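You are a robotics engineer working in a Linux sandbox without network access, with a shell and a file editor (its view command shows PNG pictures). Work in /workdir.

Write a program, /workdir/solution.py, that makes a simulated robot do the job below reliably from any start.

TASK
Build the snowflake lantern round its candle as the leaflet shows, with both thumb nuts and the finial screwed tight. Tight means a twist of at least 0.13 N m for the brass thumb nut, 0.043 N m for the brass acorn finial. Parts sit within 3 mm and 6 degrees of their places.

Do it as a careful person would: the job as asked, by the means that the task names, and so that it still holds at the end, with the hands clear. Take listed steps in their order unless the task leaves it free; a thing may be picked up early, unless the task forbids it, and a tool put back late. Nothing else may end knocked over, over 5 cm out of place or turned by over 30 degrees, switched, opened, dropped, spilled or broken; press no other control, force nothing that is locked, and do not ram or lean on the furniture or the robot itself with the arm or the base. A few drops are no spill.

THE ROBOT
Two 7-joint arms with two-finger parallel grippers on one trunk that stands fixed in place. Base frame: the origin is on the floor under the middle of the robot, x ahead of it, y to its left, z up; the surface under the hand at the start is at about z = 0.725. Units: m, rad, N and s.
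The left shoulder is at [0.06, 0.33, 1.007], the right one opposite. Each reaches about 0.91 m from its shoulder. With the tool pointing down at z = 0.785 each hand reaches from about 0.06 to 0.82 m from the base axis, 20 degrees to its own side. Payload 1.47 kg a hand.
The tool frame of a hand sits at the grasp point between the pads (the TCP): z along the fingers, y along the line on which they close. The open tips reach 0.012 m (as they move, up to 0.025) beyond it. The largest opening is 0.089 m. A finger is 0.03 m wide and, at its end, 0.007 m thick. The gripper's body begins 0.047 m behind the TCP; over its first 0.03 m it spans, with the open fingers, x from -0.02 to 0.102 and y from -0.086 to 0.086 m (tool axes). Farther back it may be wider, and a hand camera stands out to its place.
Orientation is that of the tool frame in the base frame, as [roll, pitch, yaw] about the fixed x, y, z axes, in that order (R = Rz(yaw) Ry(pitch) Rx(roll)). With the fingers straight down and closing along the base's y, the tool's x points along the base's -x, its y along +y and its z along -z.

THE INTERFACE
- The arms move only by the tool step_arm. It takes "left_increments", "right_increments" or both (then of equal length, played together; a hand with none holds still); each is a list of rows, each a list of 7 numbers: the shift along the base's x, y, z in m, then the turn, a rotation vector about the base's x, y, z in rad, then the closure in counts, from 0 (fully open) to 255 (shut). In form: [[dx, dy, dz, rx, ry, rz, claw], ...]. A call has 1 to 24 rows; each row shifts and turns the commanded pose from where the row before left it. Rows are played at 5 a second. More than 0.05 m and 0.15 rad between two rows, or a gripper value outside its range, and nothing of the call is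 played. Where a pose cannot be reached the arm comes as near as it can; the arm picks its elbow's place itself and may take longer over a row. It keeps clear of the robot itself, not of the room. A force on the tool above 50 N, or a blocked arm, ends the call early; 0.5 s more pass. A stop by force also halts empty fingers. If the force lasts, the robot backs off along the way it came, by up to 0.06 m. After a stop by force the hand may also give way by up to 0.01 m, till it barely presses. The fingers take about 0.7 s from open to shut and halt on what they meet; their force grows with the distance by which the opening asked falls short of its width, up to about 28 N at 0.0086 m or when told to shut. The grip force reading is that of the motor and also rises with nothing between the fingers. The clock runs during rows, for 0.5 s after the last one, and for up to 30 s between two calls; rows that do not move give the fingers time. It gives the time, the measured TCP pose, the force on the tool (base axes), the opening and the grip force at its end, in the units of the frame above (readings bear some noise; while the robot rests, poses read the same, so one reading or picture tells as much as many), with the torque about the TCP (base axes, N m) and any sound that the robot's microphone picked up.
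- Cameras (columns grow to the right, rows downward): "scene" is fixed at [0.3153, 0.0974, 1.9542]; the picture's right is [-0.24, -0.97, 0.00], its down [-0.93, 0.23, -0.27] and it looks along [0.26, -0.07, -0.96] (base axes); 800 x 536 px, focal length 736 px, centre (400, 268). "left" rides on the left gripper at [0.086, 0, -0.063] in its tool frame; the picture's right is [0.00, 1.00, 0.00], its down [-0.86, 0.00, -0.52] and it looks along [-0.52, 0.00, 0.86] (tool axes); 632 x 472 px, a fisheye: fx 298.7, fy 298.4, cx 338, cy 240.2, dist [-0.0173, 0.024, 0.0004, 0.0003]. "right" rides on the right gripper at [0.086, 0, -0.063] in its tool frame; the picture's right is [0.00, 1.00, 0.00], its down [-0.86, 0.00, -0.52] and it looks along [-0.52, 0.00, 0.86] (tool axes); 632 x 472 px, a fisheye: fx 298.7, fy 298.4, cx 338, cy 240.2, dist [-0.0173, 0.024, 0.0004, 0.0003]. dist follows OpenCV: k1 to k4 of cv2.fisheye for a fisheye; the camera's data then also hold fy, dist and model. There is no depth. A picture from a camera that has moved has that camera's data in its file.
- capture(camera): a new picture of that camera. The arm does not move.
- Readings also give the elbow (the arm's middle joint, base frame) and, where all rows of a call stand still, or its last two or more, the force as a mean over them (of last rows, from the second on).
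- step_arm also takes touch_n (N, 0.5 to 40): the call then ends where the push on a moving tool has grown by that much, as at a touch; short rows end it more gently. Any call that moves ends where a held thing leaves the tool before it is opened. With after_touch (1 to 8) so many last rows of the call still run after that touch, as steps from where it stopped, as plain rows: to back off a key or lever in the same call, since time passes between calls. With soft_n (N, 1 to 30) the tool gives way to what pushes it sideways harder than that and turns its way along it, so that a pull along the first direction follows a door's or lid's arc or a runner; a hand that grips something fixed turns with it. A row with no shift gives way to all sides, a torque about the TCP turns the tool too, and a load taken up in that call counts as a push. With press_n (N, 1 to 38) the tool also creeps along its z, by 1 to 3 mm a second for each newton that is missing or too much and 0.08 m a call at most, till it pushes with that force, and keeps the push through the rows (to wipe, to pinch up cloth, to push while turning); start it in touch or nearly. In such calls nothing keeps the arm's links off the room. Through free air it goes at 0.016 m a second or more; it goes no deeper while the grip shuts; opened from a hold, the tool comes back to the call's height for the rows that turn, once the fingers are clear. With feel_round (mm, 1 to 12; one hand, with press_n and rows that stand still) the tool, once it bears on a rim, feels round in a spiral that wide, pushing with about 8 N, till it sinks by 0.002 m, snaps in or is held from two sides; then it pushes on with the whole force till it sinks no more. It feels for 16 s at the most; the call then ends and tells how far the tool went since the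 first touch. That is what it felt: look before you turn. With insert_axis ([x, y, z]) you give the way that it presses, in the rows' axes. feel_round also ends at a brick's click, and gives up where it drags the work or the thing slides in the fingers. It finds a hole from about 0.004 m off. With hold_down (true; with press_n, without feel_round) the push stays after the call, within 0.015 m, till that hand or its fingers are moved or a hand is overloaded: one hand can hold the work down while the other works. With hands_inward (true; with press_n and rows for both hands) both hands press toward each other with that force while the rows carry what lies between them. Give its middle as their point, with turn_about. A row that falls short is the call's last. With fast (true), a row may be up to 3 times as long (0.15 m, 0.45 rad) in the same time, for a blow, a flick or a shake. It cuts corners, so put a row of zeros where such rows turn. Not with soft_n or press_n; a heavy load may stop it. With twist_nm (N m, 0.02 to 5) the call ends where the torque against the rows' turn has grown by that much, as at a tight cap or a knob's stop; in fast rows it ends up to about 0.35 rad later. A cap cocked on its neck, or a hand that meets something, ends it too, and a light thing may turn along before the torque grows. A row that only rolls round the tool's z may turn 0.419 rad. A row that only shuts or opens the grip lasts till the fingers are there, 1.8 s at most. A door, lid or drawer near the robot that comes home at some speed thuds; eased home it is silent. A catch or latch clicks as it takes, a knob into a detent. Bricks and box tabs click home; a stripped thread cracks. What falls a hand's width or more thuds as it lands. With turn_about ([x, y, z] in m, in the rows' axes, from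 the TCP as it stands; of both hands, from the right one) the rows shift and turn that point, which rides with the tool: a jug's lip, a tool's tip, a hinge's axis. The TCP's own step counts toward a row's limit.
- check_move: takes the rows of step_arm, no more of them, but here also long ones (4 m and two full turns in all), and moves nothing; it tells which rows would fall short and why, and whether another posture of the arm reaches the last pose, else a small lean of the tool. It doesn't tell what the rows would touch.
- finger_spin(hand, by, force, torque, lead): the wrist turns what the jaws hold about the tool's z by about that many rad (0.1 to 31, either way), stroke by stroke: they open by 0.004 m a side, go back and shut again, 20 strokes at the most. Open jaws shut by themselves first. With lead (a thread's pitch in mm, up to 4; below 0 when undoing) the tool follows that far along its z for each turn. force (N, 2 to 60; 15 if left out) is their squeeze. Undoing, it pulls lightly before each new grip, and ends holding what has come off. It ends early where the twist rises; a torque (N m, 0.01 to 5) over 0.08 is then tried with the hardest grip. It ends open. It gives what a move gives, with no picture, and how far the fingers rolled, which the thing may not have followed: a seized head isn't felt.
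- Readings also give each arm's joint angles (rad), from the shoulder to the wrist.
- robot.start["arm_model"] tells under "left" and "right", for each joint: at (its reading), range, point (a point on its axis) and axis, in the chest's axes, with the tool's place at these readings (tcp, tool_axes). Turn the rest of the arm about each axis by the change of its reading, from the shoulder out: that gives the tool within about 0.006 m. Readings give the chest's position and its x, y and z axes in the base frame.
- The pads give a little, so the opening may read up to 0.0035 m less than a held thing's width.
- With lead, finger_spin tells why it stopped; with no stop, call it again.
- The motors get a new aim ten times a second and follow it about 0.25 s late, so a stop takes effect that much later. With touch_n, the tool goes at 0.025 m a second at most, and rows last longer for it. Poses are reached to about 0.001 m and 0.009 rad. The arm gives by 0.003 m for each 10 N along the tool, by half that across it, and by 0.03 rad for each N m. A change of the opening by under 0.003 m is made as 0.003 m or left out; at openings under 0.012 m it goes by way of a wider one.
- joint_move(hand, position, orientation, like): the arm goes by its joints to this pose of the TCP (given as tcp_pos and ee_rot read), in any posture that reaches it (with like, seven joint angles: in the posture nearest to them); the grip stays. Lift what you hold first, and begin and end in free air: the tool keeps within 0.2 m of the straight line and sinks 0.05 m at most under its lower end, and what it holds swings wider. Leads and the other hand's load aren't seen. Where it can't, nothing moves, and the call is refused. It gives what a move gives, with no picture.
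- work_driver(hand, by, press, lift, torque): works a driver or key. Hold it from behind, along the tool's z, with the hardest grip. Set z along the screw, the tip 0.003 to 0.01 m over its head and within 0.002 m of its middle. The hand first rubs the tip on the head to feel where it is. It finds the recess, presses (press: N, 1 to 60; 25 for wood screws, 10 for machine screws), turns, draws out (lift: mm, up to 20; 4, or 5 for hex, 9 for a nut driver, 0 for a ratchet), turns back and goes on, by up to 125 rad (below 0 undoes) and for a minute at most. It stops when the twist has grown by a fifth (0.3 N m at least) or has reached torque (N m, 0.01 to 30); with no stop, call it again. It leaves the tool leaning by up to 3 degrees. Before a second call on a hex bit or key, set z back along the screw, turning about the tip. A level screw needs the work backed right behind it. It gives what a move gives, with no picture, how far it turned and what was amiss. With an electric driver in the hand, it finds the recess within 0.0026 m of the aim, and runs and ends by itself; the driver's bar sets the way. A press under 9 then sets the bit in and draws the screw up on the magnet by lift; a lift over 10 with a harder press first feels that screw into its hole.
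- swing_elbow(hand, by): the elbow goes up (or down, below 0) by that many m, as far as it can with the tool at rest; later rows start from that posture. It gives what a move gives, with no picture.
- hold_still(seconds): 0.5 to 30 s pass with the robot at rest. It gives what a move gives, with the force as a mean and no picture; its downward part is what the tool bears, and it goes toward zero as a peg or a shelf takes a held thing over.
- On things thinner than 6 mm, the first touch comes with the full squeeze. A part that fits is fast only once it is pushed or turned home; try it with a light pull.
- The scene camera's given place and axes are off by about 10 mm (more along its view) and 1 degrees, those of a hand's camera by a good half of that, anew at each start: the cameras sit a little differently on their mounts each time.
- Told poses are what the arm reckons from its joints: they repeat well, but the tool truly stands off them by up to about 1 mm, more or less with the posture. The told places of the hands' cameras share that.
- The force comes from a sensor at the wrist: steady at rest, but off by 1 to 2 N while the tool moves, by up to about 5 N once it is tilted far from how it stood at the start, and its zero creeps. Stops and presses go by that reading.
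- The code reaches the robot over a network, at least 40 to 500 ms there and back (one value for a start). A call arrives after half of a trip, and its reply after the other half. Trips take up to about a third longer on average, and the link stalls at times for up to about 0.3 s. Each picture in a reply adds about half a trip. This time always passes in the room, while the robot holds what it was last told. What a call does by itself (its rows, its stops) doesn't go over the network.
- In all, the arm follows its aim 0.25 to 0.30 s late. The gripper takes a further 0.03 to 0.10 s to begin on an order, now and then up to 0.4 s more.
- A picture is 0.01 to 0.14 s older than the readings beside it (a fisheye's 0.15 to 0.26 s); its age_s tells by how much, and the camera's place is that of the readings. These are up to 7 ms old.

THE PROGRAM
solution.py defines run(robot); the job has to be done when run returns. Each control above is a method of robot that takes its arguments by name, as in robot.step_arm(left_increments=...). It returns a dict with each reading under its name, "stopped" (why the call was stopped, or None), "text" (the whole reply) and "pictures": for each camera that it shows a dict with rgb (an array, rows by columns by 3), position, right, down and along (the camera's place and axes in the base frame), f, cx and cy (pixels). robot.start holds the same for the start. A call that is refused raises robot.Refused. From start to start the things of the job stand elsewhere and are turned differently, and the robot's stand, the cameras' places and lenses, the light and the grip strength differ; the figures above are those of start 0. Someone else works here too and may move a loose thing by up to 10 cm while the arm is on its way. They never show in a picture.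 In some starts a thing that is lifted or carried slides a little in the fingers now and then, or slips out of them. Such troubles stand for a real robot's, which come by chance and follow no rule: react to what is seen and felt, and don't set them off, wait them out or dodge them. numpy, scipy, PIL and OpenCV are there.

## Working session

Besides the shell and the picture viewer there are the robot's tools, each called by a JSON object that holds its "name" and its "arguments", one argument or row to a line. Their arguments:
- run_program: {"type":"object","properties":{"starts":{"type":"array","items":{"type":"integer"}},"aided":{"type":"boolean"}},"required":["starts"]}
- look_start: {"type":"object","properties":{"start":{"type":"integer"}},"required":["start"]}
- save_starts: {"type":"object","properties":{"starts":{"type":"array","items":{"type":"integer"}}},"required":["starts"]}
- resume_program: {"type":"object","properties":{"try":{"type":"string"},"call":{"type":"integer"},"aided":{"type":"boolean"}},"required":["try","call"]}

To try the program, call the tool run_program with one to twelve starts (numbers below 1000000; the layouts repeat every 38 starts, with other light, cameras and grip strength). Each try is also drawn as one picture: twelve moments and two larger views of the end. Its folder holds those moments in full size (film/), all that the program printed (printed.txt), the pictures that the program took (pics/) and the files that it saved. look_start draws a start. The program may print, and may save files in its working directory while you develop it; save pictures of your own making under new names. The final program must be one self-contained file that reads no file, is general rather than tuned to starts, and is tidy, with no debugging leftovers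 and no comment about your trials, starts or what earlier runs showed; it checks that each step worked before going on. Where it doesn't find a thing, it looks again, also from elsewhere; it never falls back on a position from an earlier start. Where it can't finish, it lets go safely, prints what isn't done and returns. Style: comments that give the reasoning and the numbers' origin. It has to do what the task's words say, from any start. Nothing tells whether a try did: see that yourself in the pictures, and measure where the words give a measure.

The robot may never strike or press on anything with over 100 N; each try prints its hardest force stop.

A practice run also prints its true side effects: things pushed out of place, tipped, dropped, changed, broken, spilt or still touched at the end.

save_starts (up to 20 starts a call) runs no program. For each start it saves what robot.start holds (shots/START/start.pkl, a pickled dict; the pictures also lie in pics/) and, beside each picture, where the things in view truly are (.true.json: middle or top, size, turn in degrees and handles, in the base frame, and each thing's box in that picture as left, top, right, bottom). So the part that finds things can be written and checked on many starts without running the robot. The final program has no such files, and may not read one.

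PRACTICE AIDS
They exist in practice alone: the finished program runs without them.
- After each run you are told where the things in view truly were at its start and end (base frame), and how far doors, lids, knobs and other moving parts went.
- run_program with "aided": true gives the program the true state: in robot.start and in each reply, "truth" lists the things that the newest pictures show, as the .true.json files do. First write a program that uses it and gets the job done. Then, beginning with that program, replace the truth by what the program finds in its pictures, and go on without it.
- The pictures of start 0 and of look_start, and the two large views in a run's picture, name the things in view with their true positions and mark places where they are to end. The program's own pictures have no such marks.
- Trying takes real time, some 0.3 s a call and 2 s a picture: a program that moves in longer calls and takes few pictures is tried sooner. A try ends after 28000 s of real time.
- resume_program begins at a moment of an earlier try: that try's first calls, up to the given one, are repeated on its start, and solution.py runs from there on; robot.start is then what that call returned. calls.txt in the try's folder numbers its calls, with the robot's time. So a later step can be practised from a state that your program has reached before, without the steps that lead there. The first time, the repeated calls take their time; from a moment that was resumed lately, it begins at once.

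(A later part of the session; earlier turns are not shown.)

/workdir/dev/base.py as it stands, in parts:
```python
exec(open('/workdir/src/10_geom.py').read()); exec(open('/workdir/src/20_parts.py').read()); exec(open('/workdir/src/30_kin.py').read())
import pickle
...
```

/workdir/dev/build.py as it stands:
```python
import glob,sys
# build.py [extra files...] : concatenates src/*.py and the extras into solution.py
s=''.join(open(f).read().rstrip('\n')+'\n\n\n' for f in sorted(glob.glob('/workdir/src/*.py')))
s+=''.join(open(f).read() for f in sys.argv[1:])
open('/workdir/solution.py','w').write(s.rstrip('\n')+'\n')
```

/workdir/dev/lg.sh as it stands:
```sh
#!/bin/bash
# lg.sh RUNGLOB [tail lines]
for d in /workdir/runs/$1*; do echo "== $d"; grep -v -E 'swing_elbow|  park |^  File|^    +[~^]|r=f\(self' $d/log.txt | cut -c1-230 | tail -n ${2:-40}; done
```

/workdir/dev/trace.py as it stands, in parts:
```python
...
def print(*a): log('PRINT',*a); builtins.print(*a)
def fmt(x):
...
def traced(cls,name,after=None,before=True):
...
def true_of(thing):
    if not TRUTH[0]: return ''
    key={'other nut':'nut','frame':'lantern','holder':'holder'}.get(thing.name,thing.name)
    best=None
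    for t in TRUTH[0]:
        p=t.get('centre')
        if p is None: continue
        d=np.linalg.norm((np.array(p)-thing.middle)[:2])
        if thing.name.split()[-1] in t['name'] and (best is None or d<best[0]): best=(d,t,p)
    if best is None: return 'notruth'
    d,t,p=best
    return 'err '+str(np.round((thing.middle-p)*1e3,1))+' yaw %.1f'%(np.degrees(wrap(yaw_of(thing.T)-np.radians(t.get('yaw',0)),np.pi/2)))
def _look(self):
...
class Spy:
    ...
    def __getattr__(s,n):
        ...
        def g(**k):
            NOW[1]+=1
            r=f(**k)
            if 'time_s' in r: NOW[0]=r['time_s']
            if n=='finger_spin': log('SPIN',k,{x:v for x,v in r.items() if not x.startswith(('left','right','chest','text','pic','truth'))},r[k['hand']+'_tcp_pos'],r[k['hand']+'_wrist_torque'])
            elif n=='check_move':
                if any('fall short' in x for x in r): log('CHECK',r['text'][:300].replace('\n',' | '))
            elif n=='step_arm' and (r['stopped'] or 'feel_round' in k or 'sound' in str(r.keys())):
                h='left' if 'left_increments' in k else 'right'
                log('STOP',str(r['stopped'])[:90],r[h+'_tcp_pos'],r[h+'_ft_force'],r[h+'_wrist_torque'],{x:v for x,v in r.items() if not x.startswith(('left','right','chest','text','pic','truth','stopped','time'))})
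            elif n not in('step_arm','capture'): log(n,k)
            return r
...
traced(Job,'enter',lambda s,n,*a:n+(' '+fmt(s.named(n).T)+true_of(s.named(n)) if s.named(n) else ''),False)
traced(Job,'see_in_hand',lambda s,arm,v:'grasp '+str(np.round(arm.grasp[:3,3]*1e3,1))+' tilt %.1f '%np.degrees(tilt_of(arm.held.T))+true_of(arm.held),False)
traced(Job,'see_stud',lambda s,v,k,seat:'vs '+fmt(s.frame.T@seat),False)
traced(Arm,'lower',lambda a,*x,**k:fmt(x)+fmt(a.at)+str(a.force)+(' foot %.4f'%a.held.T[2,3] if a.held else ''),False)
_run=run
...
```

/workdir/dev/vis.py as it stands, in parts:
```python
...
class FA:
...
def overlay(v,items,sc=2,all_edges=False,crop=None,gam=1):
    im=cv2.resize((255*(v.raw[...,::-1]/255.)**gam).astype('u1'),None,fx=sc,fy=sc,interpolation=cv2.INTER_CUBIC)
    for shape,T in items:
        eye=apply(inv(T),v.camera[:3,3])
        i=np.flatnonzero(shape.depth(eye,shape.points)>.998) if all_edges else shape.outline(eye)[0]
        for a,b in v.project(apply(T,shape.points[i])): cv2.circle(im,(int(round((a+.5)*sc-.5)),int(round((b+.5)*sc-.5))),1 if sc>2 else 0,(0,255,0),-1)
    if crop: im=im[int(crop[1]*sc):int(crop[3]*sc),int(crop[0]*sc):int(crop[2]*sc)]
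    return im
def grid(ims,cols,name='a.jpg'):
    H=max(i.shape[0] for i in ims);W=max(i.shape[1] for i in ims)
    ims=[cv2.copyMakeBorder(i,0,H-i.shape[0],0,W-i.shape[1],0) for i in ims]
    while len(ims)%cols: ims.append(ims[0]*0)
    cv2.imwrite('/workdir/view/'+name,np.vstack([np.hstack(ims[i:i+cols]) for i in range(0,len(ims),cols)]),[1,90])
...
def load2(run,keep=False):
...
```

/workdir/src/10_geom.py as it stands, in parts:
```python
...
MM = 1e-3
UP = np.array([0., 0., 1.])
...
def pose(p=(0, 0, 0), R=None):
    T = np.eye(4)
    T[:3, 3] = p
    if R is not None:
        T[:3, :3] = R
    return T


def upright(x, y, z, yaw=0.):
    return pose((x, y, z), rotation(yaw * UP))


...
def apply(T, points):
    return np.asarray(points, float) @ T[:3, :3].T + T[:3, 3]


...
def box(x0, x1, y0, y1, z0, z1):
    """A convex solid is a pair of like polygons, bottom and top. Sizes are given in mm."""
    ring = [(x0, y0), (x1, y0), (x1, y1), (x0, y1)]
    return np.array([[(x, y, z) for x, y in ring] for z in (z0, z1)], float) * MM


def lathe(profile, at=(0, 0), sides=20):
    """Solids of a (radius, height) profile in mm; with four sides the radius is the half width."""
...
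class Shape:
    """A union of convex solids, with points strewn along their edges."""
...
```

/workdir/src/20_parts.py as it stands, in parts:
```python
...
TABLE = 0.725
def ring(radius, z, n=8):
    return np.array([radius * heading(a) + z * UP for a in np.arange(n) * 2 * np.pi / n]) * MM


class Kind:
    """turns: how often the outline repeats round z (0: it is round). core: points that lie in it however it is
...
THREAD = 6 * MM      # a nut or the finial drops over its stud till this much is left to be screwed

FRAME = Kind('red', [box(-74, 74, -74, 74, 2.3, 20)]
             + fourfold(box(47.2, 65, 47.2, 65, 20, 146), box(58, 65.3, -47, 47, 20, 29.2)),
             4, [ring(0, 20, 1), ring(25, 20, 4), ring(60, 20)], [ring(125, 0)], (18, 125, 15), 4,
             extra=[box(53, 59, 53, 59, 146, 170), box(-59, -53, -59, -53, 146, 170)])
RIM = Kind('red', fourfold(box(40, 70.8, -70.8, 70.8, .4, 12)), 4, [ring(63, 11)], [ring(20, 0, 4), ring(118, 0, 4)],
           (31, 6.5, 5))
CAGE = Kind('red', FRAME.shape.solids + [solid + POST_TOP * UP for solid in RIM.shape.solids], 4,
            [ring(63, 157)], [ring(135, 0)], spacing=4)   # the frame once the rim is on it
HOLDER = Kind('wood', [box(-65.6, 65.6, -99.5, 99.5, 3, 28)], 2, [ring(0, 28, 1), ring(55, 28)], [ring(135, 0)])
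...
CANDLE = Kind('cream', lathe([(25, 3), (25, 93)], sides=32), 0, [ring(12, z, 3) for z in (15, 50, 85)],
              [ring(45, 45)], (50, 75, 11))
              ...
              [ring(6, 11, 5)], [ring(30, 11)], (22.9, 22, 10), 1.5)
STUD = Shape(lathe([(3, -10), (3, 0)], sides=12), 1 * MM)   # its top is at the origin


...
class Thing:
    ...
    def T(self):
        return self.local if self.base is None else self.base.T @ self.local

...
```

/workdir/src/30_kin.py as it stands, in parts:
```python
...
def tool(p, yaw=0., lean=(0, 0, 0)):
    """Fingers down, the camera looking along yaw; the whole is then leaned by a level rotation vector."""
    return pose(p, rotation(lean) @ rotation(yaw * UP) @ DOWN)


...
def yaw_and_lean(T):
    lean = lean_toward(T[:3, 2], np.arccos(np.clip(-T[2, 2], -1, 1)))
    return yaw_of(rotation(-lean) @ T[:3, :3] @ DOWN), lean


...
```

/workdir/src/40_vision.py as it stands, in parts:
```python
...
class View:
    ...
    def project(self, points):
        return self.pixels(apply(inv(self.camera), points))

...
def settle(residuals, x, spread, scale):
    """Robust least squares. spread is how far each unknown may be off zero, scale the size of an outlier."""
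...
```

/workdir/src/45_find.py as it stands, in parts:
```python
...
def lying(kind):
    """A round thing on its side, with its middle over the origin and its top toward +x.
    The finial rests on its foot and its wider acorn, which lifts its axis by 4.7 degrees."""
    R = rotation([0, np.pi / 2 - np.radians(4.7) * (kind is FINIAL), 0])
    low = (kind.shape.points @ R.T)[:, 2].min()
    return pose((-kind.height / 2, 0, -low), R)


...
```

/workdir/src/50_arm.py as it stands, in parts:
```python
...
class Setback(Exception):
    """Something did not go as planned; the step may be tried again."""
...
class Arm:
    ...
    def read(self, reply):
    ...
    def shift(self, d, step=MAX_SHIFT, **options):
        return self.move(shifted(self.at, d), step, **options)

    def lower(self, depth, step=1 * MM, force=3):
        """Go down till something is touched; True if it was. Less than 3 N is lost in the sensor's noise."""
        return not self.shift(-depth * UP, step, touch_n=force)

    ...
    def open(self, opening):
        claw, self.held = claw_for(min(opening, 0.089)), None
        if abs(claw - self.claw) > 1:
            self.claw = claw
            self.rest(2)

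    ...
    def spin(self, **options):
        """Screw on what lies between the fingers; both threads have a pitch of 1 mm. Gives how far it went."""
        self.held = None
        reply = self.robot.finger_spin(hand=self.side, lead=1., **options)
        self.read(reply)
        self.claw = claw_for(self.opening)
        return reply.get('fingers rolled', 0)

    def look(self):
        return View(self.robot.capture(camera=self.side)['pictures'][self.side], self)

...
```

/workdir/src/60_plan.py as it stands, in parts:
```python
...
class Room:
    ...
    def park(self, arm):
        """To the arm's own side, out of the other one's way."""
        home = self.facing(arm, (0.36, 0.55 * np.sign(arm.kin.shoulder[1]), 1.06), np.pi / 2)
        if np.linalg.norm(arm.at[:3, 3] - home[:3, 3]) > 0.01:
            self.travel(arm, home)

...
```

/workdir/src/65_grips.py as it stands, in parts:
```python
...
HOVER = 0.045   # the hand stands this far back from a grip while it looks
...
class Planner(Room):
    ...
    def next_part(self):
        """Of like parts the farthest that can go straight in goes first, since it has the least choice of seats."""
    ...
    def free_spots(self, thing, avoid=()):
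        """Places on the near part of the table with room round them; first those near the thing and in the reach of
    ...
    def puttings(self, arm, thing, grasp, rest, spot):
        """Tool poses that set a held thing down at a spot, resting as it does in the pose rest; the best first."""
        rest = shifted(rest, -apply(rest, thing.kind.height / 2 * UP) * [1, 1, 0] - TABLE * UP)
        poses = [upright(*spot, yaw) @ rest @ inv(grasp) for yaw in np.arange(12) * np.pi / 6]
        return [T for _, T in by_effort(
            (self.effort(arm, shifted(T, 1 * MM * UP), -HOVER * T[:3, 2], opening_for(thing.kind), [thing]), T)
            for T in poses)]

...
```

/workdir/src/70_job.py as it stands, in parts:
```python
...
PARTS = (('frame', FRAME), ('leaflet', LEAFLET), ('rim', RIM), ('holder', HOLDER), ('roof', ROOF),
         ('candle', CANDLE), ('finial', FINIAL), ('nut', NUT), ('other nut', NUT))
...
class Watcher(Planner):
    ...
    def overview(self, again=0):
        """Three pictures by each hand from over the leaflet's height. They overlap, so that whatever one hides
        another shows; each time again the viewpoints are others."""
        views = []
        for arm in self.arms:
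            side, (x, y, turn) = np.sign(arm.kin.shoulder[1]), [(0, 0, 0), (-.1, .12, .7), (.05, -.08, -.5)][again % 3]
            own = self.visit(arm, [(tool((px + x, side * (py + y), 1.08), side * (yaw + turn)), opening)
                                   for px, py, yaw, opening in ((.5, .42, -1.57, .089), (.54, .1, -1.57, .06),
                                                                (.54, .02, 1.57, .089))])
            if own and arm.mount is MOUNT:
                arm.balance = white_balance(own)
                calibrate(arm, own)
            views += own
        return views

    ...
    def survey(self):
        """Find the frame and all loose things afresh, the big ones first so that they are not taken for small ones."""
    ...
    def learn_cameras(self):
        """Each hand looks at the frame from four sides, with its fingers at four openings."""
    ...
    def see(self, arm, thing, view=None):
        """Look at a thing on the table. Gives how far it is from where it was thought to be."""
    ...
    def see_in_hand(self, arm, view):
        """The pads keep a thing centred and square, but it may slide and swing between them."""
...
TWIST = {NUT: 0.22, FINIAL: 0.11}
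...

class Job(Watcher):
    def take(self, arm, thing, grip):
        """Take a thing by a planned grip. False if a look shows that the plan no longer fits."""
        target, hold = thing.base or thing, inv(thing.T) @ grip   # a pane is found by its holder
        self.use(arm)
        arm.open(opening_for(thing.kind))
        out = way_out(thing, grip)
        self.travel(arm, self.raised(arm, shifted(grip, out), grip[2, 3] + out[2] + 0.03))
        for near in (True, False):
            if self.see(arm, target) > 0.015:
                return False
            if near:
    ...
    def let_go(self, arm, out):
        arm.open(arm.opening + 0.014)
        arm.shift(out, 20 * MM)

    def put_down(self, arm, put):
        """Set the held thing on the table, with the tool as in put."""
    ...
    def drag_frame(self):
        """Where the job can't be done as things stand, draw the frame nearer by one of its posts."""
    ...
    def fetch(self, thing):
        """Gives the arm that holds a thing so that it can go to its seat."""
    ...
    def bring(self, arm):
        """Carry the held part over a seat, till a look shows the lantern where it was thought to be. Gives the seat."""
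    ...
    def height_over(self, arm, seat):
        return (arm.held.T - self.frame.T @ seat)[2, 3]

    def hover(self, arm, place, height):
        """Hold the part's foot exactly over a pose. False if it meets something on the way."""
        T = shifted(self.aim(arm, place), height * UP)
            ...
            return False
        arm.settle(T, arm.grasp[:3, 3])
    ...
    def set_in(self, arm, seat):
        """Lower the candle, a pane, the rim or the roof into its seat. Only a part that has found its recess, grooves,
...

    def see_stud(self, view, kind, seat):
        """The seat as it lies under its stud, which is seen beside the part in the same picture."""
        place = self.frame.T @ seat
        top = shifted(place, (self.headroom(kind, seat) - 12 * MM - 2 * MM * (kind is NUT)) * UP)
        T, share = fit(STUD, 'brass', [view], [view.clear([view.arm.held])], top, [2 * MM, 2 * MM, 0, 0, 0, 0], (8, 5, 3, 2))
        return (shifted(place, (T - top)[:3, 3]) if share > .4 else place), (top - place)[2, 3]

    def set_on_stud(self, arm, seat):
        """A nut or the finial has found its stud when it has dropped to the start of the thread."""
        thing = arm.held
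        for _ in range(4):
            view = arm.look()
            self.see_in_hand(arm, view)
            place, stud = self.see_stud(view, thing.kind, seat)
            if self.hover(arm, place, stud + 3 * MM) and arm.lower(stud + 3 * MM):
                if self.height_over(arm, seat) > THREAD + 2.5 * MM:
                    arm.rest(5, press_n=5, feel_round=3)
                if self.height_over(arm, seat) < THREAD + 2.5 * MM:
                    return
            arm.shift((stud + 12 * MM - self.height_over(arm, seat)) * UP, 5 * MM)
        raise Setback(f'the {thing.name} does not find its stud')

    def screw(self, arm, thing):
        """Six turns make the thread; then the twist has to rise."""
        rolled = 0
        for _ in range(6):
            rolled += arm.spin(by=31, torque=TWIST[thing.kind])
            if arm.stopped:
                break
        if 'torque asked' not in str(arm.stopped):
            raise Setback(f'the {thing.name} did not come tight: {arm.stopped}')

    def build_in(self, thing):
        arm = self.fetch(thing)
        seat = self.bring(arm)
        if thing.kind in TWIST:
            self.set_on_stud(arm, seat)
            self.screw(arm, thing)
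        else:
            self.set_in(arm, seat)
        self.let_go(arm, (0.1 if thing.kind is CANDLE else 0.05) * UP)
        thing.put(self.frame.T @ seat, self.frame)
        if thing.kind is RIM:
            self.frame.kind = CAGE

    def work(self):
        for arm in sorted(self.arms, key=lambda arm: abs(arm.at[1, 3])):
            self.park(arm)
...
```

```bash
cd /workdir; dev/lg.sh 024 100
```

```text
== /workdir/runs/024_start27
 482.0 c270    = see_in_hand None grasp [-0.2 -0.  28.4] tilt 0.4 err [-0.   0.7 -0.1] yaw 19.4 
 482.0 c270    = see 0.0007 frame <0.4619 0.0019 0.7250 y24.5 t0.0>err [-0.1  0.9 -6. ] yaw -0.5 
 482.0 c270   = bring <0.0560 0.0560 0.1580 y0.0 t0.0>  
 482.0 c270   set_on_stud right <0.0560 0.0560 0.1580 y0.0 t0.0>
 482.0 c271    look 36 right <0.4891 0.0766 0.9372 y-65.2 t0.3>
 482.0 c271    = see_in_hand None grasp [-0.2 -0.  28.4] tilt 0.4 err [-0.1  0.7 -0.1] yaw 19.4 
 482.0 c271    = see_stud (<0.4911 0.0738 0.8830 y24.5 t0.0>,0.0120) vs <0.4896 0.0761 0.8830 y24.5 t0.0> 
 488.0 c275    = hover True <0.4913 0.0737 0.9260 y-65.6 t0.5> 
 489.8 c276     STOP stopped in row 5 (right hand): the force on the tool changed by as much as was asked; the  [0.4913, 0.0739, 0.9234] [-0.9, 0.2, 0.2] [-0.01, -0.15, 0.0] {}
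 489.8 c276    = lower True (0.0150)<0.4913 0.0739 0.9234 y-65.6 t0.5>[-0.9  0.2  0.2] foot 0.8950 
 494.3 c277    STOP stopped in row 5 (right hand): it sank and bears again, or is held from two sides; the com [0.4895, 0.076, 0.9173] [-0.8, 0.7, -0.3] [0.0, -0.13, 0.01] {'the right tool went since the first touch': [-0.0017, 0.
 494.3 c277   screw right nut
 563.1 c278    SPIN {'hand': 'right', 'lead': 1.0, 'by': 31, 'torque': 0.22} {'stopped': None, 'time_s': 563.1, 'fingers rolled': 19.722, 'strokes': 7} [0.4888, 0.0774, 0.9144] [-0.02, -0.11, 0.0]
 637.3 c279    SPIN {'hand': 'right', 'lead': 1.0, 'by': 31, 'torque': 0.22} {'stopped': 'the twist at the wrist rose to the torque asked for', 'time_s': 637.3, 'fingers rolled': 17.994, 'strokes': 8} [0.4892, 0.0785, 0.9121] [0.0
 637.3 c279   let_go right [0.   0.   0.05]
 640.3 c281  build_in other nut
 640.3 c281   take left other nut <0.3851 -0.1379 0.7534 y-145.2 t0.0>
 656.2 c288     look 37 left <0.3842 -0.1369 0.8271 y-144.7 t0.1>
 656.2 c288    = see 0.0009 other nut <0.3843 -0.1377 0.7250 y0.0 t0.0>err [1.3 0.3 0.1] yaw 25.0 
 658.0 c290     look 38 left <0.3838 -0.1378 0.7985 y-145.3 t0.0>
 658.0 c290    = see 0.0003 other nut <0.3845 -0.1379 0.7250 y0.0 t0.0>err [1.5 0.1 0.1] yaw 25.0 
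 666.9 c295   = take True op 0.0208 
 666.9 c295   bring left
 670.0 c298    look 39 left <0.4342 -0.0723 0.9367 y-155.6 t0.1>
 670.0 c298    = see_in_hand None grasp [ 0.7 -0.2 27.1] tilt 0.1 err [0.6 0.3 0.7] yaw 25.7 
 670.0 c298    = see 0.0070 frame <0.4634 0.0052 0.7250 y26.4 t0.0>err [ 0.4  1.2 -6. ] yaw 0.4 
 678.3 c302    look 40 left <0.4373 -0.0693 0.9371 y71.4 t0.4>
 678.3 c302    = see_in_hand None grasp [ 1.  -0.  26.8] tilt 0.3 err [ 0.5 -0.2  1.4] yaw 25.7 
 678.3 c302    = see 0.0031 frame <0.4623 0.0038 0.7250 y25.6 t0.0>err [-0.7 -0.2 -6. ] yaw -0.4 
 678.3 c302   = bring <-0.0560 -0.0560 0.1580 y0.0 t0.0>  
 678.3 c302   set_on_stud left <-0.0560 -0.0560 0.1580 y0.0 t0.0>
 678.3 c303    look 41 left <0.4373 -0.0693 0.9371 y71.4 t0.4>
 678.3 c303    = see_in_hand None grasp [ 1.1 -0.  26.8] tilt 0.3 err [ 0.6 -0.2  1.5] yaw 25.7 
 678.3 c303    = see_stud (<0.4377 -0.0683 0.8830 y25.6 t0.0>,0.0120) vs <0.4360 -0.0709 0.8830 y25.6 t0.0> 
 682.0 c305    = hover True <0.4377 -0.0695 0.9250 y70.8 t0.4> 
 683.9 c306     STOP stopped in row 6 (left hand): the force on the tool changed by as much as was asked; the c [0.4376, -0.0696, 0.9232] [0.1, -0.4, 0.5] [0.06, 0.01, -0.01] {}
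 683.9 c306    = lower True (0.0150)<0.4376 -0.0696 0.9232 y70.8 t0.4>[ 0.1 -0.4  0.5] foot 0.8964 
 689.2 c307    STOP stopped in row 5 (left hand): it sank and bears again, or is held from two sides; the comm [0.4356, -0.0716, 0.9169] [-0.1, -0.8, 0.3] [0.04, -0.11, -0.02] {'the left tool went since the first touch': [-0.0021,
 689.2 c307   screw left other nut
 749.8 c308    SPIN {'hand': 'left', 'lead': 1.0, 'by': 31, 'torque': 0.22} {'stopped': None, 'time_s': 749.8, 'fingers rolled': 20.595, 'strokes': 7} [0.4365, -0.0715, 0.9134] [0.05, -0.04, -0.01]
 824.0 c309    SPIN {'hand': 'left', 'lead': 1.0, 'by': 31, 'torque': 0.22} {'stopped': 'the twist at the wrist rose to the torque asked for', 'time_s': 824.0, 'fingers rolled': 17.157, 'strokes': 8} [0.436, -0.0709, 0.9103] [0.05
 824.0 c309   let_go left [0.   0.   0.05]
 827.2 c311  build_in roof
 827.2 c311   take left roof <0.6906 0.3415 0.7900 y-90.3 t0.0>
 833.3 c315     look 42 left <0.6907 0.3428 0.8649 y-90.1 t0.0>
 833.3 c315    = see 0.0008 roof <0.6903 0.3417 0.7250 y-0.6 t0.0>err [ 0.3  0.7 -5.3] yaw 0.4 
 835.1 c317     look 43 left <0.6904 0.3414 0.8354 y-90.6 t0.0>
 835.1 c317    = see 0.0002 roof <0.6902 0.3418 0.7250 y-0.6 t0.0>err [ 0.2  0.8 -5.3] yaw 0.4 
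 848.9 c326   = take True op 0.0359 
 848.9 c326   bring left
 853.6 c329    look 44 left <0.4625 0.0047 0.9753 y-154.3 t0.0>
 853.6 c329    = see_in_hand None grasp [ 1.1 -0.1 64.9] tilt 0.2 err [ 0.5  0.1 -3.9] yaw -0.3 
 853.6 c329    = see 0.0020 frame <0.4625 0.0038 0.7250 y24.6 t0.0>err [ 0.5  0.8 -6. ] yaw -0.4 
 853.6 c329   = bring <0.0000 0.0000 0.1499 y0.0 t0.0>  
 853.6 c329   set_in left <0.0000 0.0000 0.1499 y0.0 t0.0>
 858.4 c332    = hover True <0.4636 0.0043 0.9529 y-155.3 t0.1> 
 861.4 c333    = lower False (0.0090)<0.4635 0.0044 0.9438 y-155.7 t0.5>[ 0.1 -0.7 -1.2] foot 0.8789 
 863.5 c334     STOP stopped in row 6 (left hand): the force on the tool changed by as much as was asked; the c [0.4635, 0.0042, 0.9409] [-0.7, -0.1, -0.1] [0.09, -0.15, 0.02] {}
 863.5 c334    = lower True (0.0090)<0.4635 0.0042 0.9409 y-155.6 t0.3>[-0.7 -0.1 -0.1] foot 0.8760 
 863.5 c334   let_go left [0.   0.   0.05]
 866.4 c336  build_in finial
 866.4 c336   take left finial <0.4389 0.1582 0.7548 y-165.5 t52.7>
 872.0 c340     look 45 left <0.4724 0.1672 0.8114 y-165.6 t52.9>
 872.0 c340    = see 0.0011 finial <0.4062 0.1486 0.7348 y15.0 t85.3>err [ 0.6 -0.4 -0.6] yaw -0.0 
 873.9 c342     look 46 left <0.4747 0.1662 0.7825 y-165.1 t52.8>
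 873.9 c342    = see 0.0004 finial <0.4064 0.1488 0.7348 y15.2 t85.3>err [ 0.8 -0.2 -0.6] yaw 0.2 
 887.1 c351   = take True op 0.0229 
 887.1 c351   put_down left <0.3886 0.2000 0.7606 y-0.0 t32.6>
 898.2 c356    look 47 left <0.4137 0.2011 0.7983 y-0.1 t32.6>
 898.2 c356    = see_in_hand None grasp [ 5.1 -0.2 38.9] tilt 0.3 err [-0.   0.3  0.9] yaw -0.2 
 904.0 c358     STOP stopped in row 10 (left hand): the force on the tool changed by as much as was asked; the  [0.3891, 0.2003, 0.7611] [-0.2, -0.3, 0.5] [0.04, -0.03, -0.03] {}
 904.0 c358    = lower True (0.0160)<0.3891 0.2003 0.7611 y0.3 t32.7>[-0.2 -0.3  0.5] foot 0.7256 
 904.0 c358    let_go left [ 0.0242 -0.      0.0379]
 907.0 c360   take right finial <0.3724 0.2004 0.7627 y-30.5 t0.0>
 923.9 c369     look 48 right <0.3711 0.2000 0.8377 y-30.5 t0.2>
 923.9 c369    = see 0.0329 finial <0.3720 0.1999 0.7250 y0.0 t0.0>err [ 0.  -0.1  0.1] yaw -1.0 
 923.9 c369   = take False op 0.0403 
 923.9 c369   take right finial <0.3720 0.1999 0.7627 y-30.5 t0.0>
 927.3 c373     look 49 right <0.3730 0.2000 0.8378 y-30.5 t0.1>
 927.3 c373    = see 0.0002 finial <0.3722 0.2000 0.7250 y0.0 t0.0>err [ 0.2 -0.   0.1] yaw -1.0 
 929.2 c375     look 50 right <0.3718 0.1996 0.8068 y-30.5 t0.4>
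 929.2 c375    = see 0.0002 finial <0.3720 0.2002 0.7250 y0.0 t0.0>err [0.  0.2 0.1] yaw -1.0 
 937.9 c380   = take True op 0.0224 
 937.9 c380   bring right
 946.2 c384    look 51 right <0.4605 0.0036 0.9974 y159.4 t0.1>
 946.2 c384    = see_in_hand None grasp [ 0.4 -0.1 37.8] tilt 0.3 err [ 0.1 -0.4  0.8] yaw -1.1 
 946.2 c384    = see 0.0021 frame <0.4611 0.0036 0.7250 y25.0 t0.0>err [-0.9  0.6 -6. ] yaw 0.0 
 946.2 c384   = bring <0.0000 0.0000 0.2113 y0.0 t0.0>  
 946.2 c384   set_on_stud right <0.0000 0.0000 0.2113 y0.0 t0.0>
 946.2 c385    look 52 right <0.4605 0.0036 0.9974 y159.4 t0.1>
 946.2 c385    = see_in_hand None grasp [ 0.5 -0.1 37.8] tilt 0.5 err [ 0.1 -0.4  0.8] yaw -1.1 
 946.2 c385    = see_stud (<0.4617 0.0032 0.9363 y25.0 t0.0>,0.0106) vs <0.4611 0.0036 0.9363 y25.0 t0.0> 
 949.7 c387    = hover True <0.4623 0.0030 0.9870 y160.4 t0.1> 
 952.4 c388     STOP stopped in row 10 (right hand): the force on the tool changed by as much as was asked; the [0.4622, 0.0033, 0.9806] [-1.0, 0.1, -0.2] [0.0, -0.18, 0.0] {}
 952.4 c388    = lower True (0.0136)<0.4622 0.0033 0.9806 y160.4 t0.0>[-1.   0.1 -0.2] foot 0.9428 
 952.4 c388   screw right finial
1013.8 c389    SPIN {'hand': 'right', 'lead': 1.0, 'by': 31, 'torque': 0.11} {'stopped': None, 'time_s': 1013.8, 'fingers rolled': 20.42, 'strokes': 7} [0.4624, 0.003, 0.977] [0.01, -0.13, -0.01]
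1090.6 c390    SPIN {'hand': 'right', 'lead': 1.0, 'by': 31, 'torque': 0.11} {'stopped': 'the twist at the wrist rose to the torque asked for', 'time_s': 1090.6, 'fingers rolled': 17.209, 'strokes': 8} [0.4617, 0.0034, 0.9756] [0.
1090.6 c390   let_go right [0.   0.   0.05]
1098.0 c394  END
```

```bash
cd /workdir; dev/lg.sh 024 1000 | grep -v ' look ' | head -120 | cut -c1-170
```

```text
== /workdir/runs/024_start27
   7.0 c4    survey
  52.2 c31    = enter True frame <0.4623 0.0010 0.7250 y24.2 t0.0>err [  0.3   0.  -12. ] yaw -0.8 
  52.2 c31    = enter True leaflet <0.8840 -0.0380 0.7250 y0.0 t0.0>err [-1.  2.  2.] yaw 1.0 
  52.2 c31    = enter True rim <0.7078 -0.4045 0.7250 y74.9 t0.0>err [ 0.8 -0.5 -0. ] yaw -0.1 
  52.2 c31    = enter True holder <0.6443 0.1836 0.7250 y89.6 t0.0>err [0.3 1.6 0. ] yaw -0.4 
  52.2 c31    = enter True roof <0.6906 0.3415 0.7250 y-0.3 t0.0>err [ 0.6  0.5 -5.3] yaw 0.7 
  52.2 c31    = enter True candle <0.6490 -0.2049 0.7250 y0.0 t0.0>err [ 1.  -0.9 -0.5] yaw -27.0 
  52.2 c31    = enter True finial <0.4059 0.1497 0.7348 y14.5 t85.3>err [ 0.4  0.5 -0.6] yaw -0.5 
  52.2 c31    = enter True nut <0.7094 -0.0490 0.7250 y0.0 t0.0>err [1.4 0.  0.1] yaw 19.0 
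  52.2 c31    = enter True other nut <0.3851 -0.1379 0.7250 y0.0 t0.0>err [2.1 0.1 0.1] yaw 25.0 
  52.2 c31   drag_frame
  52.2 c31   learn_cameras
 124.7 c68   build_in candle
 124.7 c68    take right candle <0.6490 -0.2049 0.8124 y-78.0 t0.0>
 143.1 c76     = see 0.0007 candle <0.6483 -0.2047 0.7250 y0.0 t0.0>err [ 0.3 -0.7 -0.5] yaw -27.0 
 145.0 c78     = see 0.0007 candle <0.6484 -0.2040 0.7250 y0.0 t0.0>err [ 0.4  0.  -0.5] yaw -27.0 
 159.2 c87    = take True op 0.0497 
 159.2 c87    bring right
 164.2 c90     = see_in_hand None grasp [ 2.5 -0.  86.1] tilt 1.2 err [0.8 0.3 1. ] yaw -27.1 
 164.2 c90     = see 0.0008 frame <0.4623 0.0017 0.7250 y24.7 t0.0>err [  0.3   0.7 -12. ] yaw -0.3 
 164.2 c90    = bring <0.0000 0.0000 0.0130 y0.0 t0.0>  
 164.2 c90    set_in right <0.0000 0.0000 0.0130 y0.0 t0.0>
 178.9 c97     = hover True <0.4603 0.0015 0.8364 y24.7 t0.1> 
 181.9 c98     = lower False (0.0090)<0.4606 0.0014 0.8271 y24.7 t0.1>[-0.1  0.1 -1.8] foot 0.7410 
 183.7 c99      STOP stopped in row 5 (right hand): the force on the tool changed by as much as was asked; the  [0.4604, 0.0014, 0.8262] [0.1, 0.6, -0.2] [0.0, -0.08, 0.0
 183.7 c99     = lower True (0.0090)<0.4604 0.0014 0.8262 y24.7 t0.1>[ 0.1  0.6 -0.2] foot 0.7401 
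 183.7 c99    let_go right [0.  0.  0.1]
 187.2 c101  build_in pane
 187.2 c101   take left pane <0.7163 0.1831 0.8521 y-90.4 t0.0>
 201.6 c108    = see 0.0010 holder <0.6446 0.1842 0.7250 y89.5 t0.0>err [ 0.6  2.2 -0. ] yaw -0.5 
 203.5 c110    = see 0.0017 holder <0.6446 0.1828 0.7250 y89.6 t0.0>err [ 0.6  0.8 -0. ] yaw -0.4 
 216.7 c119   = take True op 0.0029 
 216.7 c119   bring left
 222.6 c123    = see_in_hand None grasp [  0.3  -0.  121.1] tilt 0.3 err [-0.3 -0.5 -0.4] yaw 0.4 
 222.6 c123    = see 0.0013 frame <0.4631 0.0016 0.7250 y24.9 t0.0>err [  1.1   0.6 -12. ] yaw -0.1 
 222.6 c123   = bring <-0.0000 -0.0560 0.0200 y180.0 t0.0>  
 222.6 c123   set_in left <-0.0000 -0.0560 0.0200 y180.0 t0.0>
 225.6 c125    = hover True <0.4871 -0.0496 1.0209 y-155.1 t0.2> 
 234.4 c127    = lower False (0.0340)<0.4866 -0.0492 0.9863 y-155.1 t0.2>[-0.2 -0.2 -0.5] foot 0.8652 
 242.1 c129    = lower False (0.1162,0.0040,8)<0.4863 -0.0488 0.8685 y-155.1 t0.1>[-0.6 -0.6 -1.1] foot 0.7474 
 244.3 c130     STOP stopped in row 7 (left hand): the force on the tool changed by as much as was asked; the c [0.4864, -0.0489, 0.866] [0.0, -0.2, 0.2] [0.05, -0.03, 0.
 244.3 c130    = lower True (0.0090)<0.4864 -0.0489 0.8660 y-155.1 t0.1>[ 0.  -0.2  0.2] foot 0.7449 
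 244.3 c130   let_go left [0.   0.   0.05]
 247.3 c132  build_in pane
 247.3 c132   take left pane <0.6686 0.1827 0.8521 y-90.4 t0.0>
 254.0 c137    = see 0.0014 holder <0.6449 0.1838 0.7250 y89.4 t0.0>err [ 0.9  1.8 -0. ] yaw -0.6 
 255.9 c139    = see 0.0011 holder <0.6450 0.1827 0.7250 y89.4 t0.0>err [ 1.   0.7 -0. ] yaw -0.6 
 265.6 c145   = take True op 0.0029 
 265.6 c145   bring left
 269.2 c148    = see_in_hand None grasp [ 1.000e-01 -0.000e+00  1.213e+02] tilt 0.3 err [ 0.7 -0.4 -0.3] yaw -0.3 
 269.2 c148    = see 0.0006 frame <0.4626 0.0018 0.7250 y24.9 t0.0>err [  0.6   0.8 -12. ] yaw -0.1 
 269.2 c148   = bring <0.0560 -0.0000 0.0200 y-90.0 t0.0>  
 269.2 c148   set_in left <0.0560 -0.0000 0.0200 y-90.0 t0.0>
 276.9 c154    = hover True <0.5147 0.0256 1.0214 y-64.7 t0.4> 
 285.6 c156    = lower False (0.0340)<0.5145 0.0256 0.9859 y-64.8 t0.4>[-0.4 -0.5 -0.7] foot 0.8646 
 293.2 c158    = lower False (0.1156,0.0040,8)<0.5141 0.0252 0.8703 y-64.8 t0.3>[-0.8 -1.2 -0.2] foot 0.7490 
 295.6 c159     STOP stopped in row 8 (left hand): the force on the tool changed by as much as was asked; the c [0.5142, 0.0251, 0.8665] [-1.1, -1.2, 0.4] [0.0, -0.08, -0
 295.6 c159    = lower True (0.0090)<0.5142 0.0251 0.8665 y-64.9 t0.3>[-1.1 -1.2  0.4] foot 0.7452 
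 295.6 c159   let_go left [0.   0.   0.05]
 298.5 c161  build_in pane
 298.5 c161   take left pane <0.6210 0.1829 0.8521 y-90.6 t0.0>
 302.8 c165    = see 0.0015 holder <0.6454 0.1839 0.7250 y89.5 t0.0>err [ 1.4  1.9 -0. ] yaw -0.5 
 304.6 c167    = see 0.0021 holder <0.6443 0.1824 0.7250 y89.7 t0.0>err [ 0.3  0.4 -0. ] yaw -0.3 
 317.8 c176   = take True op 0.0029 
 317.8 c176   bring left
 321.9 c179    = see_in_hand None grasp [ -0.8   0.  120.8] tilt 0.3 err [ 1.1 -0.7 -0.3] yaw 0.1 
 321.9 c179    = see 0.0009 frame <0.4633 0.0019 0.7250 y24.8 t0.0>err [  1.3   0.9 -12. ] yaw -0.2 
 321.9 c179   = bring <-0.0560 0.0000 0.0200 y90.0 t0.0>  
 321.9 c179   set_in left <-0.0560 0.0000 0.0200 y90.0 t0.0>
 329.6 c185    = hover True <0.4127 -0.0219 1.0205 y-65.0 t0.4> 
 338.3 c187    = lower False (0.0340)<0.4127 -0.0224 0.9862 y-65.1 t0.4>[-0.1 -0.8 -0.6] foot 0.8654 
 346.1 c189    = lower False (0.1164,0.0040,8)<0.4126 -0.0225 0.8686 y-65.1 t0.3>[-0.1 -0.4 -0.7] foot 0.7478 
 348.1 c190     STOP stopped in row 6 (left hand): the force on the tool changed by as much as was asked; the c [0.4127, -0.0225, 0.8657] [-0.2, -0.6, 0.5] [0.05, 0.04, -
 348.1 c190    = lower True (0.0090)<0.4127 -0.0225 0.8657 y-65.1 t0.2>[-0.2 -0.6  0.5] foot 0.7449 
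 348.1 c190   let_go left [0.   0.   0.05]
 351.0 c192  build_in pane
 351.0 c192   take left pane <0.5723 0.1828 0.8521 y-90.3 t0.0>
 355.7 c196    = see 0.0020 holder <0.6443 0.1842 0.7250 y89.8 t0.0>err [ 0.3  2.2 -0. ] yaw -0.2 
 357.5 c198    = see 0.0015 holder <0.6440 0.1829 0.7250 y89.9 t0.0>err [-0.   0.9 -0. ] yaw -0.1 
 370.7 c207   = take True op 0.0029 
 370.7 c207   bring left
 376.2 c210    = see_in_hand None grasp [ -0.4   0.  120.8] tilt 0.1 err [0.8 0.3 0.5] yaw -0.3 
 376.2 c210    = see 0.0018 frame <0.4623 0.0010 0.7250 y25.0 t0.0>err [  0.3  -0.  -12. ] yaw 0.0 
 376.2 c210   = bring <0.0000 0.0560 0.0200 y0.0 t0.0>  
 376.2 c210   set_in left <0.0000 0.0560 0.0200 y0.0 t0.0>
 383.9 c216    = hover True <0.4400 0.0514 1.0207 y24.8 t0.1> 
 392.6 c218    = lower False (0.0340)<0.4396 0.0515 0.9854 y24.8 t0.1>[-0.3 -0.5 -0.9] foot 0.8646 
 400.1 c220    = lower False (0.1156,0.0040,8)<0.4399 0.0518 0.8694 y24.8 t0.1>[ 0.2 -0.5 -1.1] foot 0.7486 
 402.3 c221     STOP stopped in row 7 (left hand): the force on the tool changed by as much as was asked; the c [0.4403, 0.0518, 0.8659] [-0.1, -0.4, 0.5] [0.07, -0.01, 0
 402.3 c221    = lower True (0.0090)<0.4403 0.0518 0.8659 y24.8 t0.1>[-0.1 -0.4  0.5] foot 0.7451 
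 402.3 c221   let_go left [0.   0.   0.05]
 405.2 c223  build_in rim
 405.2 c223   take right rim <0.7222 -0.3510 0.7519 y-15.1 t0.0>
 416.4 c230    = see 0.0015 rim <0.7067 -0.4045 0.7250 y75.2 t0.0>err [-0.3 -0.5 -0. ] yaw 0.2 
 418.3 c232    = see 0.0002 rim <0.7067 -0.4042 0.7250 y75.2 t0.0>err [-0.3 -0.2 -0. ] yaw 0.2 
 427.0 c237   = take True op 0.0307 
 427.0 c237   bring right
 431.6 c240    = see_in_hand None grasp [ 1.  55.4 26.4] tilt 0.7 err [-0.5  0.2  0.7] yaw 0.5 
 431.6 c240    = see 0.0014 frame <0.4621 0.0020 0.7250 y24.8 t0.0>err [  0.1   1.  -12. ] yaw -0.2 
 434.4 c243    = see_in_hand None grasp [ 0.4 55.3 26.6] tilt 0.4 err [0.2 0.6 0. ] yaw -0.0 
 434.4 c243   = bring <0.0000 0.0000 0.1460 y0.0 t0.0>  
 434.4 c243   set_in right <0.0000 0.0000 0.1460 y0.0 t0.0>
 442.0 c249    = hover True <0.5123 0.0249 0.9271 y-65.7 t0.4> 
 445.0 c250    = lower False (0.0090)<0.5122 0.0255 0.9183 y-65.7 t0.4>[-0.8  0.1 -1.2] foot 0.8914 
 446.9 c251    = lower False (0.0164,0.0040,8)<0.5121 0.0247 0.9016 y-65.7 t0.4>[-0.7  0.1 -1. ] foot 0.8747 
 449.3 c252     STOP stopped in row 8 (right hand): the force on the tool changed by as much as was asked; the  [0.5121, 0.0251, 0.898] [-0.9, 0.2, -0.6] [0.04, -0.17, -0
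 449.3 c252    = lower True (0.0090)<0.5121 0.0251 0.8980 y-65.7 t0.2>[-0.9  0.2 -0.6] foot 0.8713 
 449.3 c252   let_go right [0.   0.   0.05]
 452.2 c254  build_in nut
 452.2 c254   take right nut <0.7094 -0.0490 0.7534 y143.4 t0.0>
 462.5 c259    = see 0.0012 nut <0.7083 -0.0487 0.7250 y0.0 t0.0>err [0.3 0.3 0.1] yaw 19.0 
 464.3 c261    = see 0.0003 nut <0.7084 -0.0489 0.7250 y0.0 t0.0>err [0.4 0.1 0.1] yaw 19.0 
 473.3 c266   = take True op 0.0203 
 473.3 c266   bring right
 482.0 c270    = see_in_hand None grasp [-0.2 -0.  28.4] tilt 0.4 err [-0.   0.7 -0.1] yaw 19.4 
 482.0 c270    = see 0.0007 frame <0.4619 0.0019 0.7250 y24.5 t0.0>err [-0.1  0.9 -6. ] yaw -0.5 
 482.0 c270   = bring <0.0560 0.0560 0.1580 y0.0 t0.0>  
 482.0 c270   set_on_stud right <0.0560 0.0560 0.1580 y0.0 t0.0>
 482.0 c271    = see_in_hand None grasp [-0.2 -0.  28.4] tilt 0.4 err [-0.1  0.7 -0.1] yaw 19.4 
```

View /workdir/runs/024_start27/film.png

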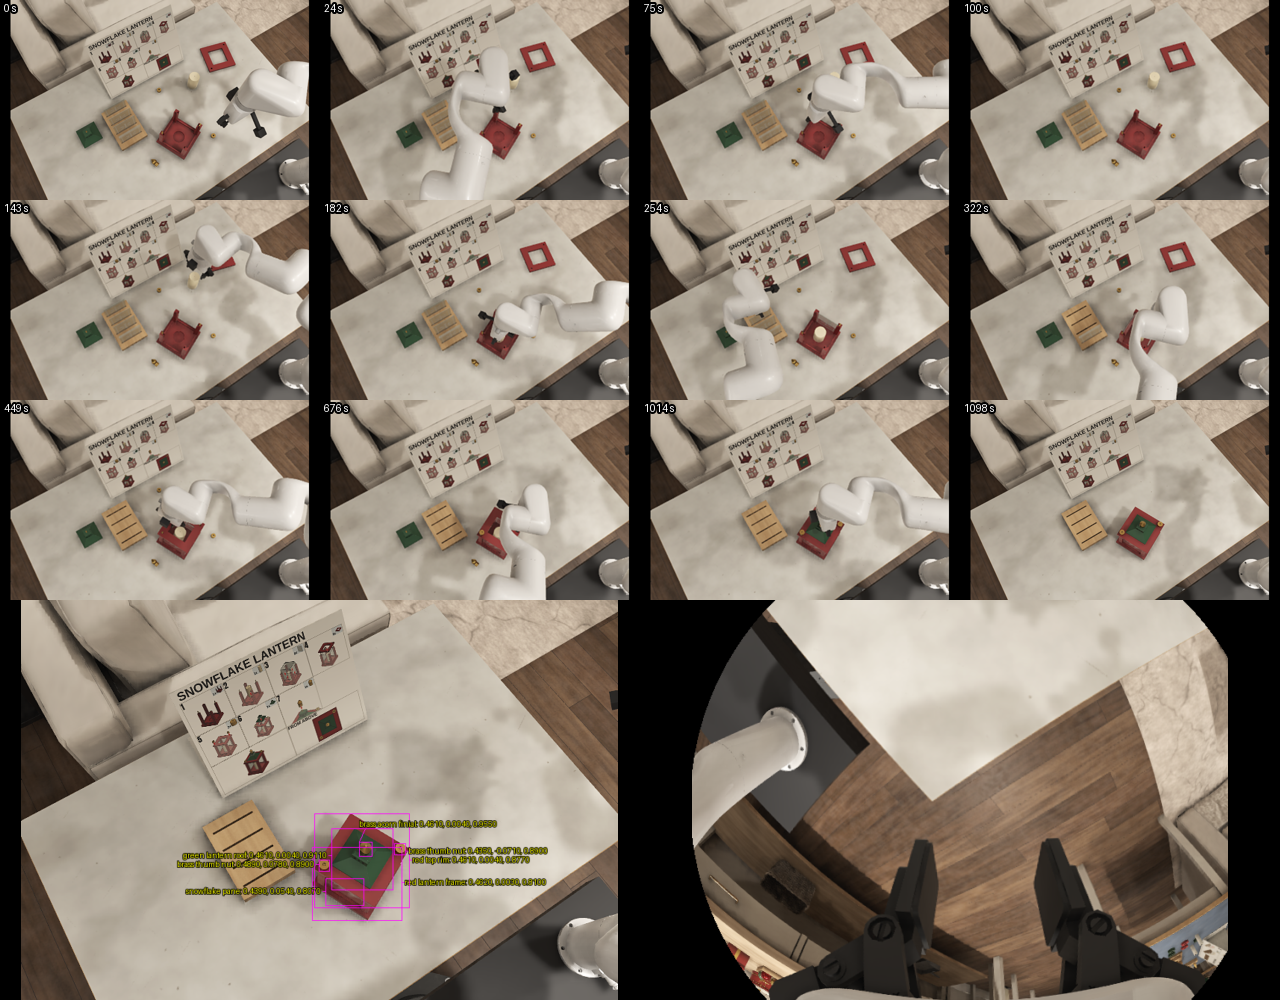

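```bash
cd /workdir; cat > dev/t13.py <<'EOF'
exec(open('/workdir/dev/vis.py').read())
def load3(run):
    V,_=load2(run,True)
    for v in V:
        a=FA(); a.mount=v.s['mount']; a.balance=v.s['balance']; a.side=v.s['h']; v.arm=a
    return V
V=load3('024_start27'); ims=[]
for k,p in((36,(.4896,.0761,.895)),(41,(.436,-.0709,.895)),(52,(.4611,.0036,.9469))):
    v=V[k]; u=v.project(np.array(p)); ims.append(overlay(v,[(STUD,pose(p))],sc=4,crop=(u[0]-50,u[1]-70,u[0]+50,u[1]+50),gam=.8))
grid(ims,3)
EOF
python dev/t13.py; sed -n '2,7p' dev/t13.py | head -5 >> dev/vis.py
```

```text
(no output)
```

View /workdir/view/a.jpg

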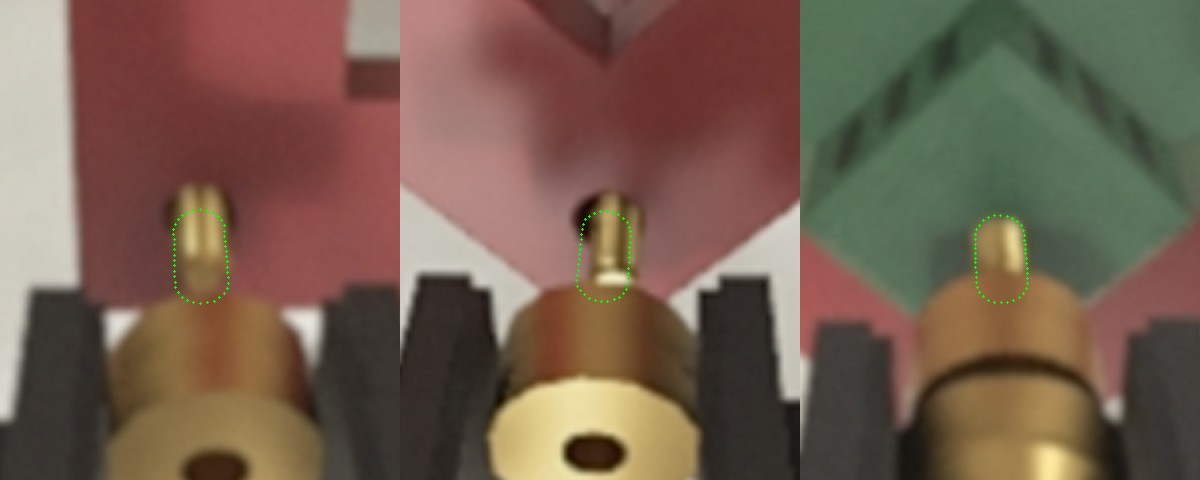

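```bash
cd /workdir; python - <<'EOF'
s=open('src/20_parts.py').read()
s=s.replace("STUD = Shape(lathe([(3, -10), (3, 0)], sides=12), 1 * MM)   # its top is at the origin\n","")
s=s.replace("""FRAME = Kind('red', [box""","""STUDS = [box(53, 59, 53, 59, 146, 170), box(-59, -53, -59, -53, 146, 170)]
FRAME = Kind('red', [box""")
s=s.replace("""(18, 125, 15), 4,
             extra=[box(53, 59, 53, 59, 146, 170), box(-59, -53, -59, -53, 146, 170)])""","(18, 125, 15), 4, STUDS)")
s=s.replace("[ring(135, 0)], spacing=4)   # the frame once","[ring(135, 0)], spacing=4, extra=STUDS)   # the frame once")
open('src/20_parts.py','w').write(s)

s=open('src/70_job.py').read()
a=s.index("    def see_stud(")
s=s[:a]+'''    def set_on_stud(self, arm, seat):
        """A nut or the finial has found its stud when it has dropped to the start of the thread."""
        thing = arm.held
        for _ in range(4):
            if self.hover(arm, self.frame.T @ seat, 15 * MM) and arm.lower(15 * MM):   # the studs stand 11 or 12 mm
                if self.height_over(arm, seat) > THREAD + 2.5 * MM:
                    arm.rest(5, press_n=5, feel_round=3)
                if self.height_over(arm, seat) < THREAD + 2.5 * MM:
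                    return
            arm.shift((24 * MM - self.height_over(arm, seat)) * UP, 5 * MM)
            view = arm.look()
            self.see_in_hand(arm, view)
            self.see(arm, self.frame, view)
        raise Setback(f'the {thing.name} does not find its stud')

    def screw(self, arm, thing, seat):
        """Turn a part down its thread. It is tight when a fresh grip meets the twist at once."""
        axis, yaw = apply(thing.T, 4 * MM * UP), yaw_and_lean(arm.at)[0]
        arm.open(thing.kind.width + 8 * MM)   # a new grip, since the wrist has to turn about the stud itself
        thing.put(self.frame.T @ seat, self.frame)
        arm.settle(tool([*axis[:2], arm.at[2, 3]], yaw))
        rolled = 0
        while rolled < 52:   # the thread takes 38 rad; beyond 52 the fingers would come down on the rim
            went = arm.spin(by=min(31, 54 - rolled), torque=TWIST[thing.kind])
            rolled += max(went, 1)
            if went < 1.5 and 'torque asked' in str(arm.stopped):
                return
        raise Setback(f'the {thing.name} did not come tight')

    def build_in(self, thing):
        arm = self.fetch(thing)
        seat = self.bring(arm)
        if thing.kind in TWIST:
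            self.set_on_stud(arm, seat)
            self.screw(arm, thing, seat)
        else:
            self.set_in(arm, seat)
        thing.put(self.frame.T @ seat, self.frame)
        self.let_go(arm, (0.1 if thing.kind is CANDLE else 0.05) * UP)
        if thing.kind is RIM:
            self.frame.kind = CAGE

    def put_back(self, arm):
        """Set what the hand holds down at a free spot, the way it hangs."""
        thing = arm.held
        rest = upright(0, 0, TABLE) @ (lying(thing.kind) if thing.lies else np.eye(4))
        for spot in self.free_spots(thing):
            for put in self.puttings(arm, thing, arm.grasp, rest, spot)[:1]:
                return self.put_down(arm, put)
        raise Setback(f'no free spot for the {thing.name}')

    def recover(self):
        """After a setback: empty the hands, draw them back, and look for what is lost."""
        for arm in self.arms:
            if arm.held is self.frame:
                arm.lower(5 * MM)
            elif arm.held:
                arm.shift(0.02 * UP, 5 * MM)
                self.put_back(arm)
            if arm.at[2, 3] < 1:
                self.let_go(arm, -HOVER * arm.at[:3, 2])

    def work(self):
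        if len(self.things) < len(PARTS) + 4 or any(thing.lost for thing in self.things):
            self.survey()
        if not self.prepared:
            self.drag_frame()
            self.learn_cameras()
            self.prepared = True
        while thing := self.next_part():
            self.build_in(thing)

    def run(self):
        for attempt in range(8):
            try:
                self.recover()
                self.work()
                break
            except (Setback, self.arms[0].robot.Refused) as trouble:
                print('Setback:', trouble)
        for arm in self.arms:
            self.park(arm)


def run(robot):
    Job(robot).run()
'''
s=s.replace("class Job(Watcher):\n","class Job(Watcher):\n    prepared = False\n\n")
s=s.replace("""        for arm in self.arms:
            side, (x, y, turn)""","""        for arm in sorted(self.arms, key=lambda arm: abs(arm.at[1, 3])):   # the one that is in the way begins
            side, (x, y, turn)""")
open('src/70_job.py','w').write(s)
s=open('dev/trace.py').read()
s=s.replace("traced(Job,'see_stud',lambda s,v,k,seat:'vs '+fmt(s.frame.T@seat),False)\n","")
s=s.replace("str(np.round(arm.grasp[:3,3]*1e3,1))","str(np.round(arm.grasp[:3,3]*1e3,1).tolist())").replace("str(np.round((thing.middle-p)*1e3,1))","str(np.round((thing.middle-p)*1e3,1).tolist())")
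s=s.replace("""    return 'err '""","""    return ' ttilt %s '%t.get('tilt')+'err '""")
s=s.replace("str(r['stopped'])[:90]","str(r['stopped'])[8:70]")
open('dev/trace.py','w').write(s)
EOF
python dev/build.py dev/trace.py; python -c "import solution"; rm log.txt
```

```text
(no output)
```

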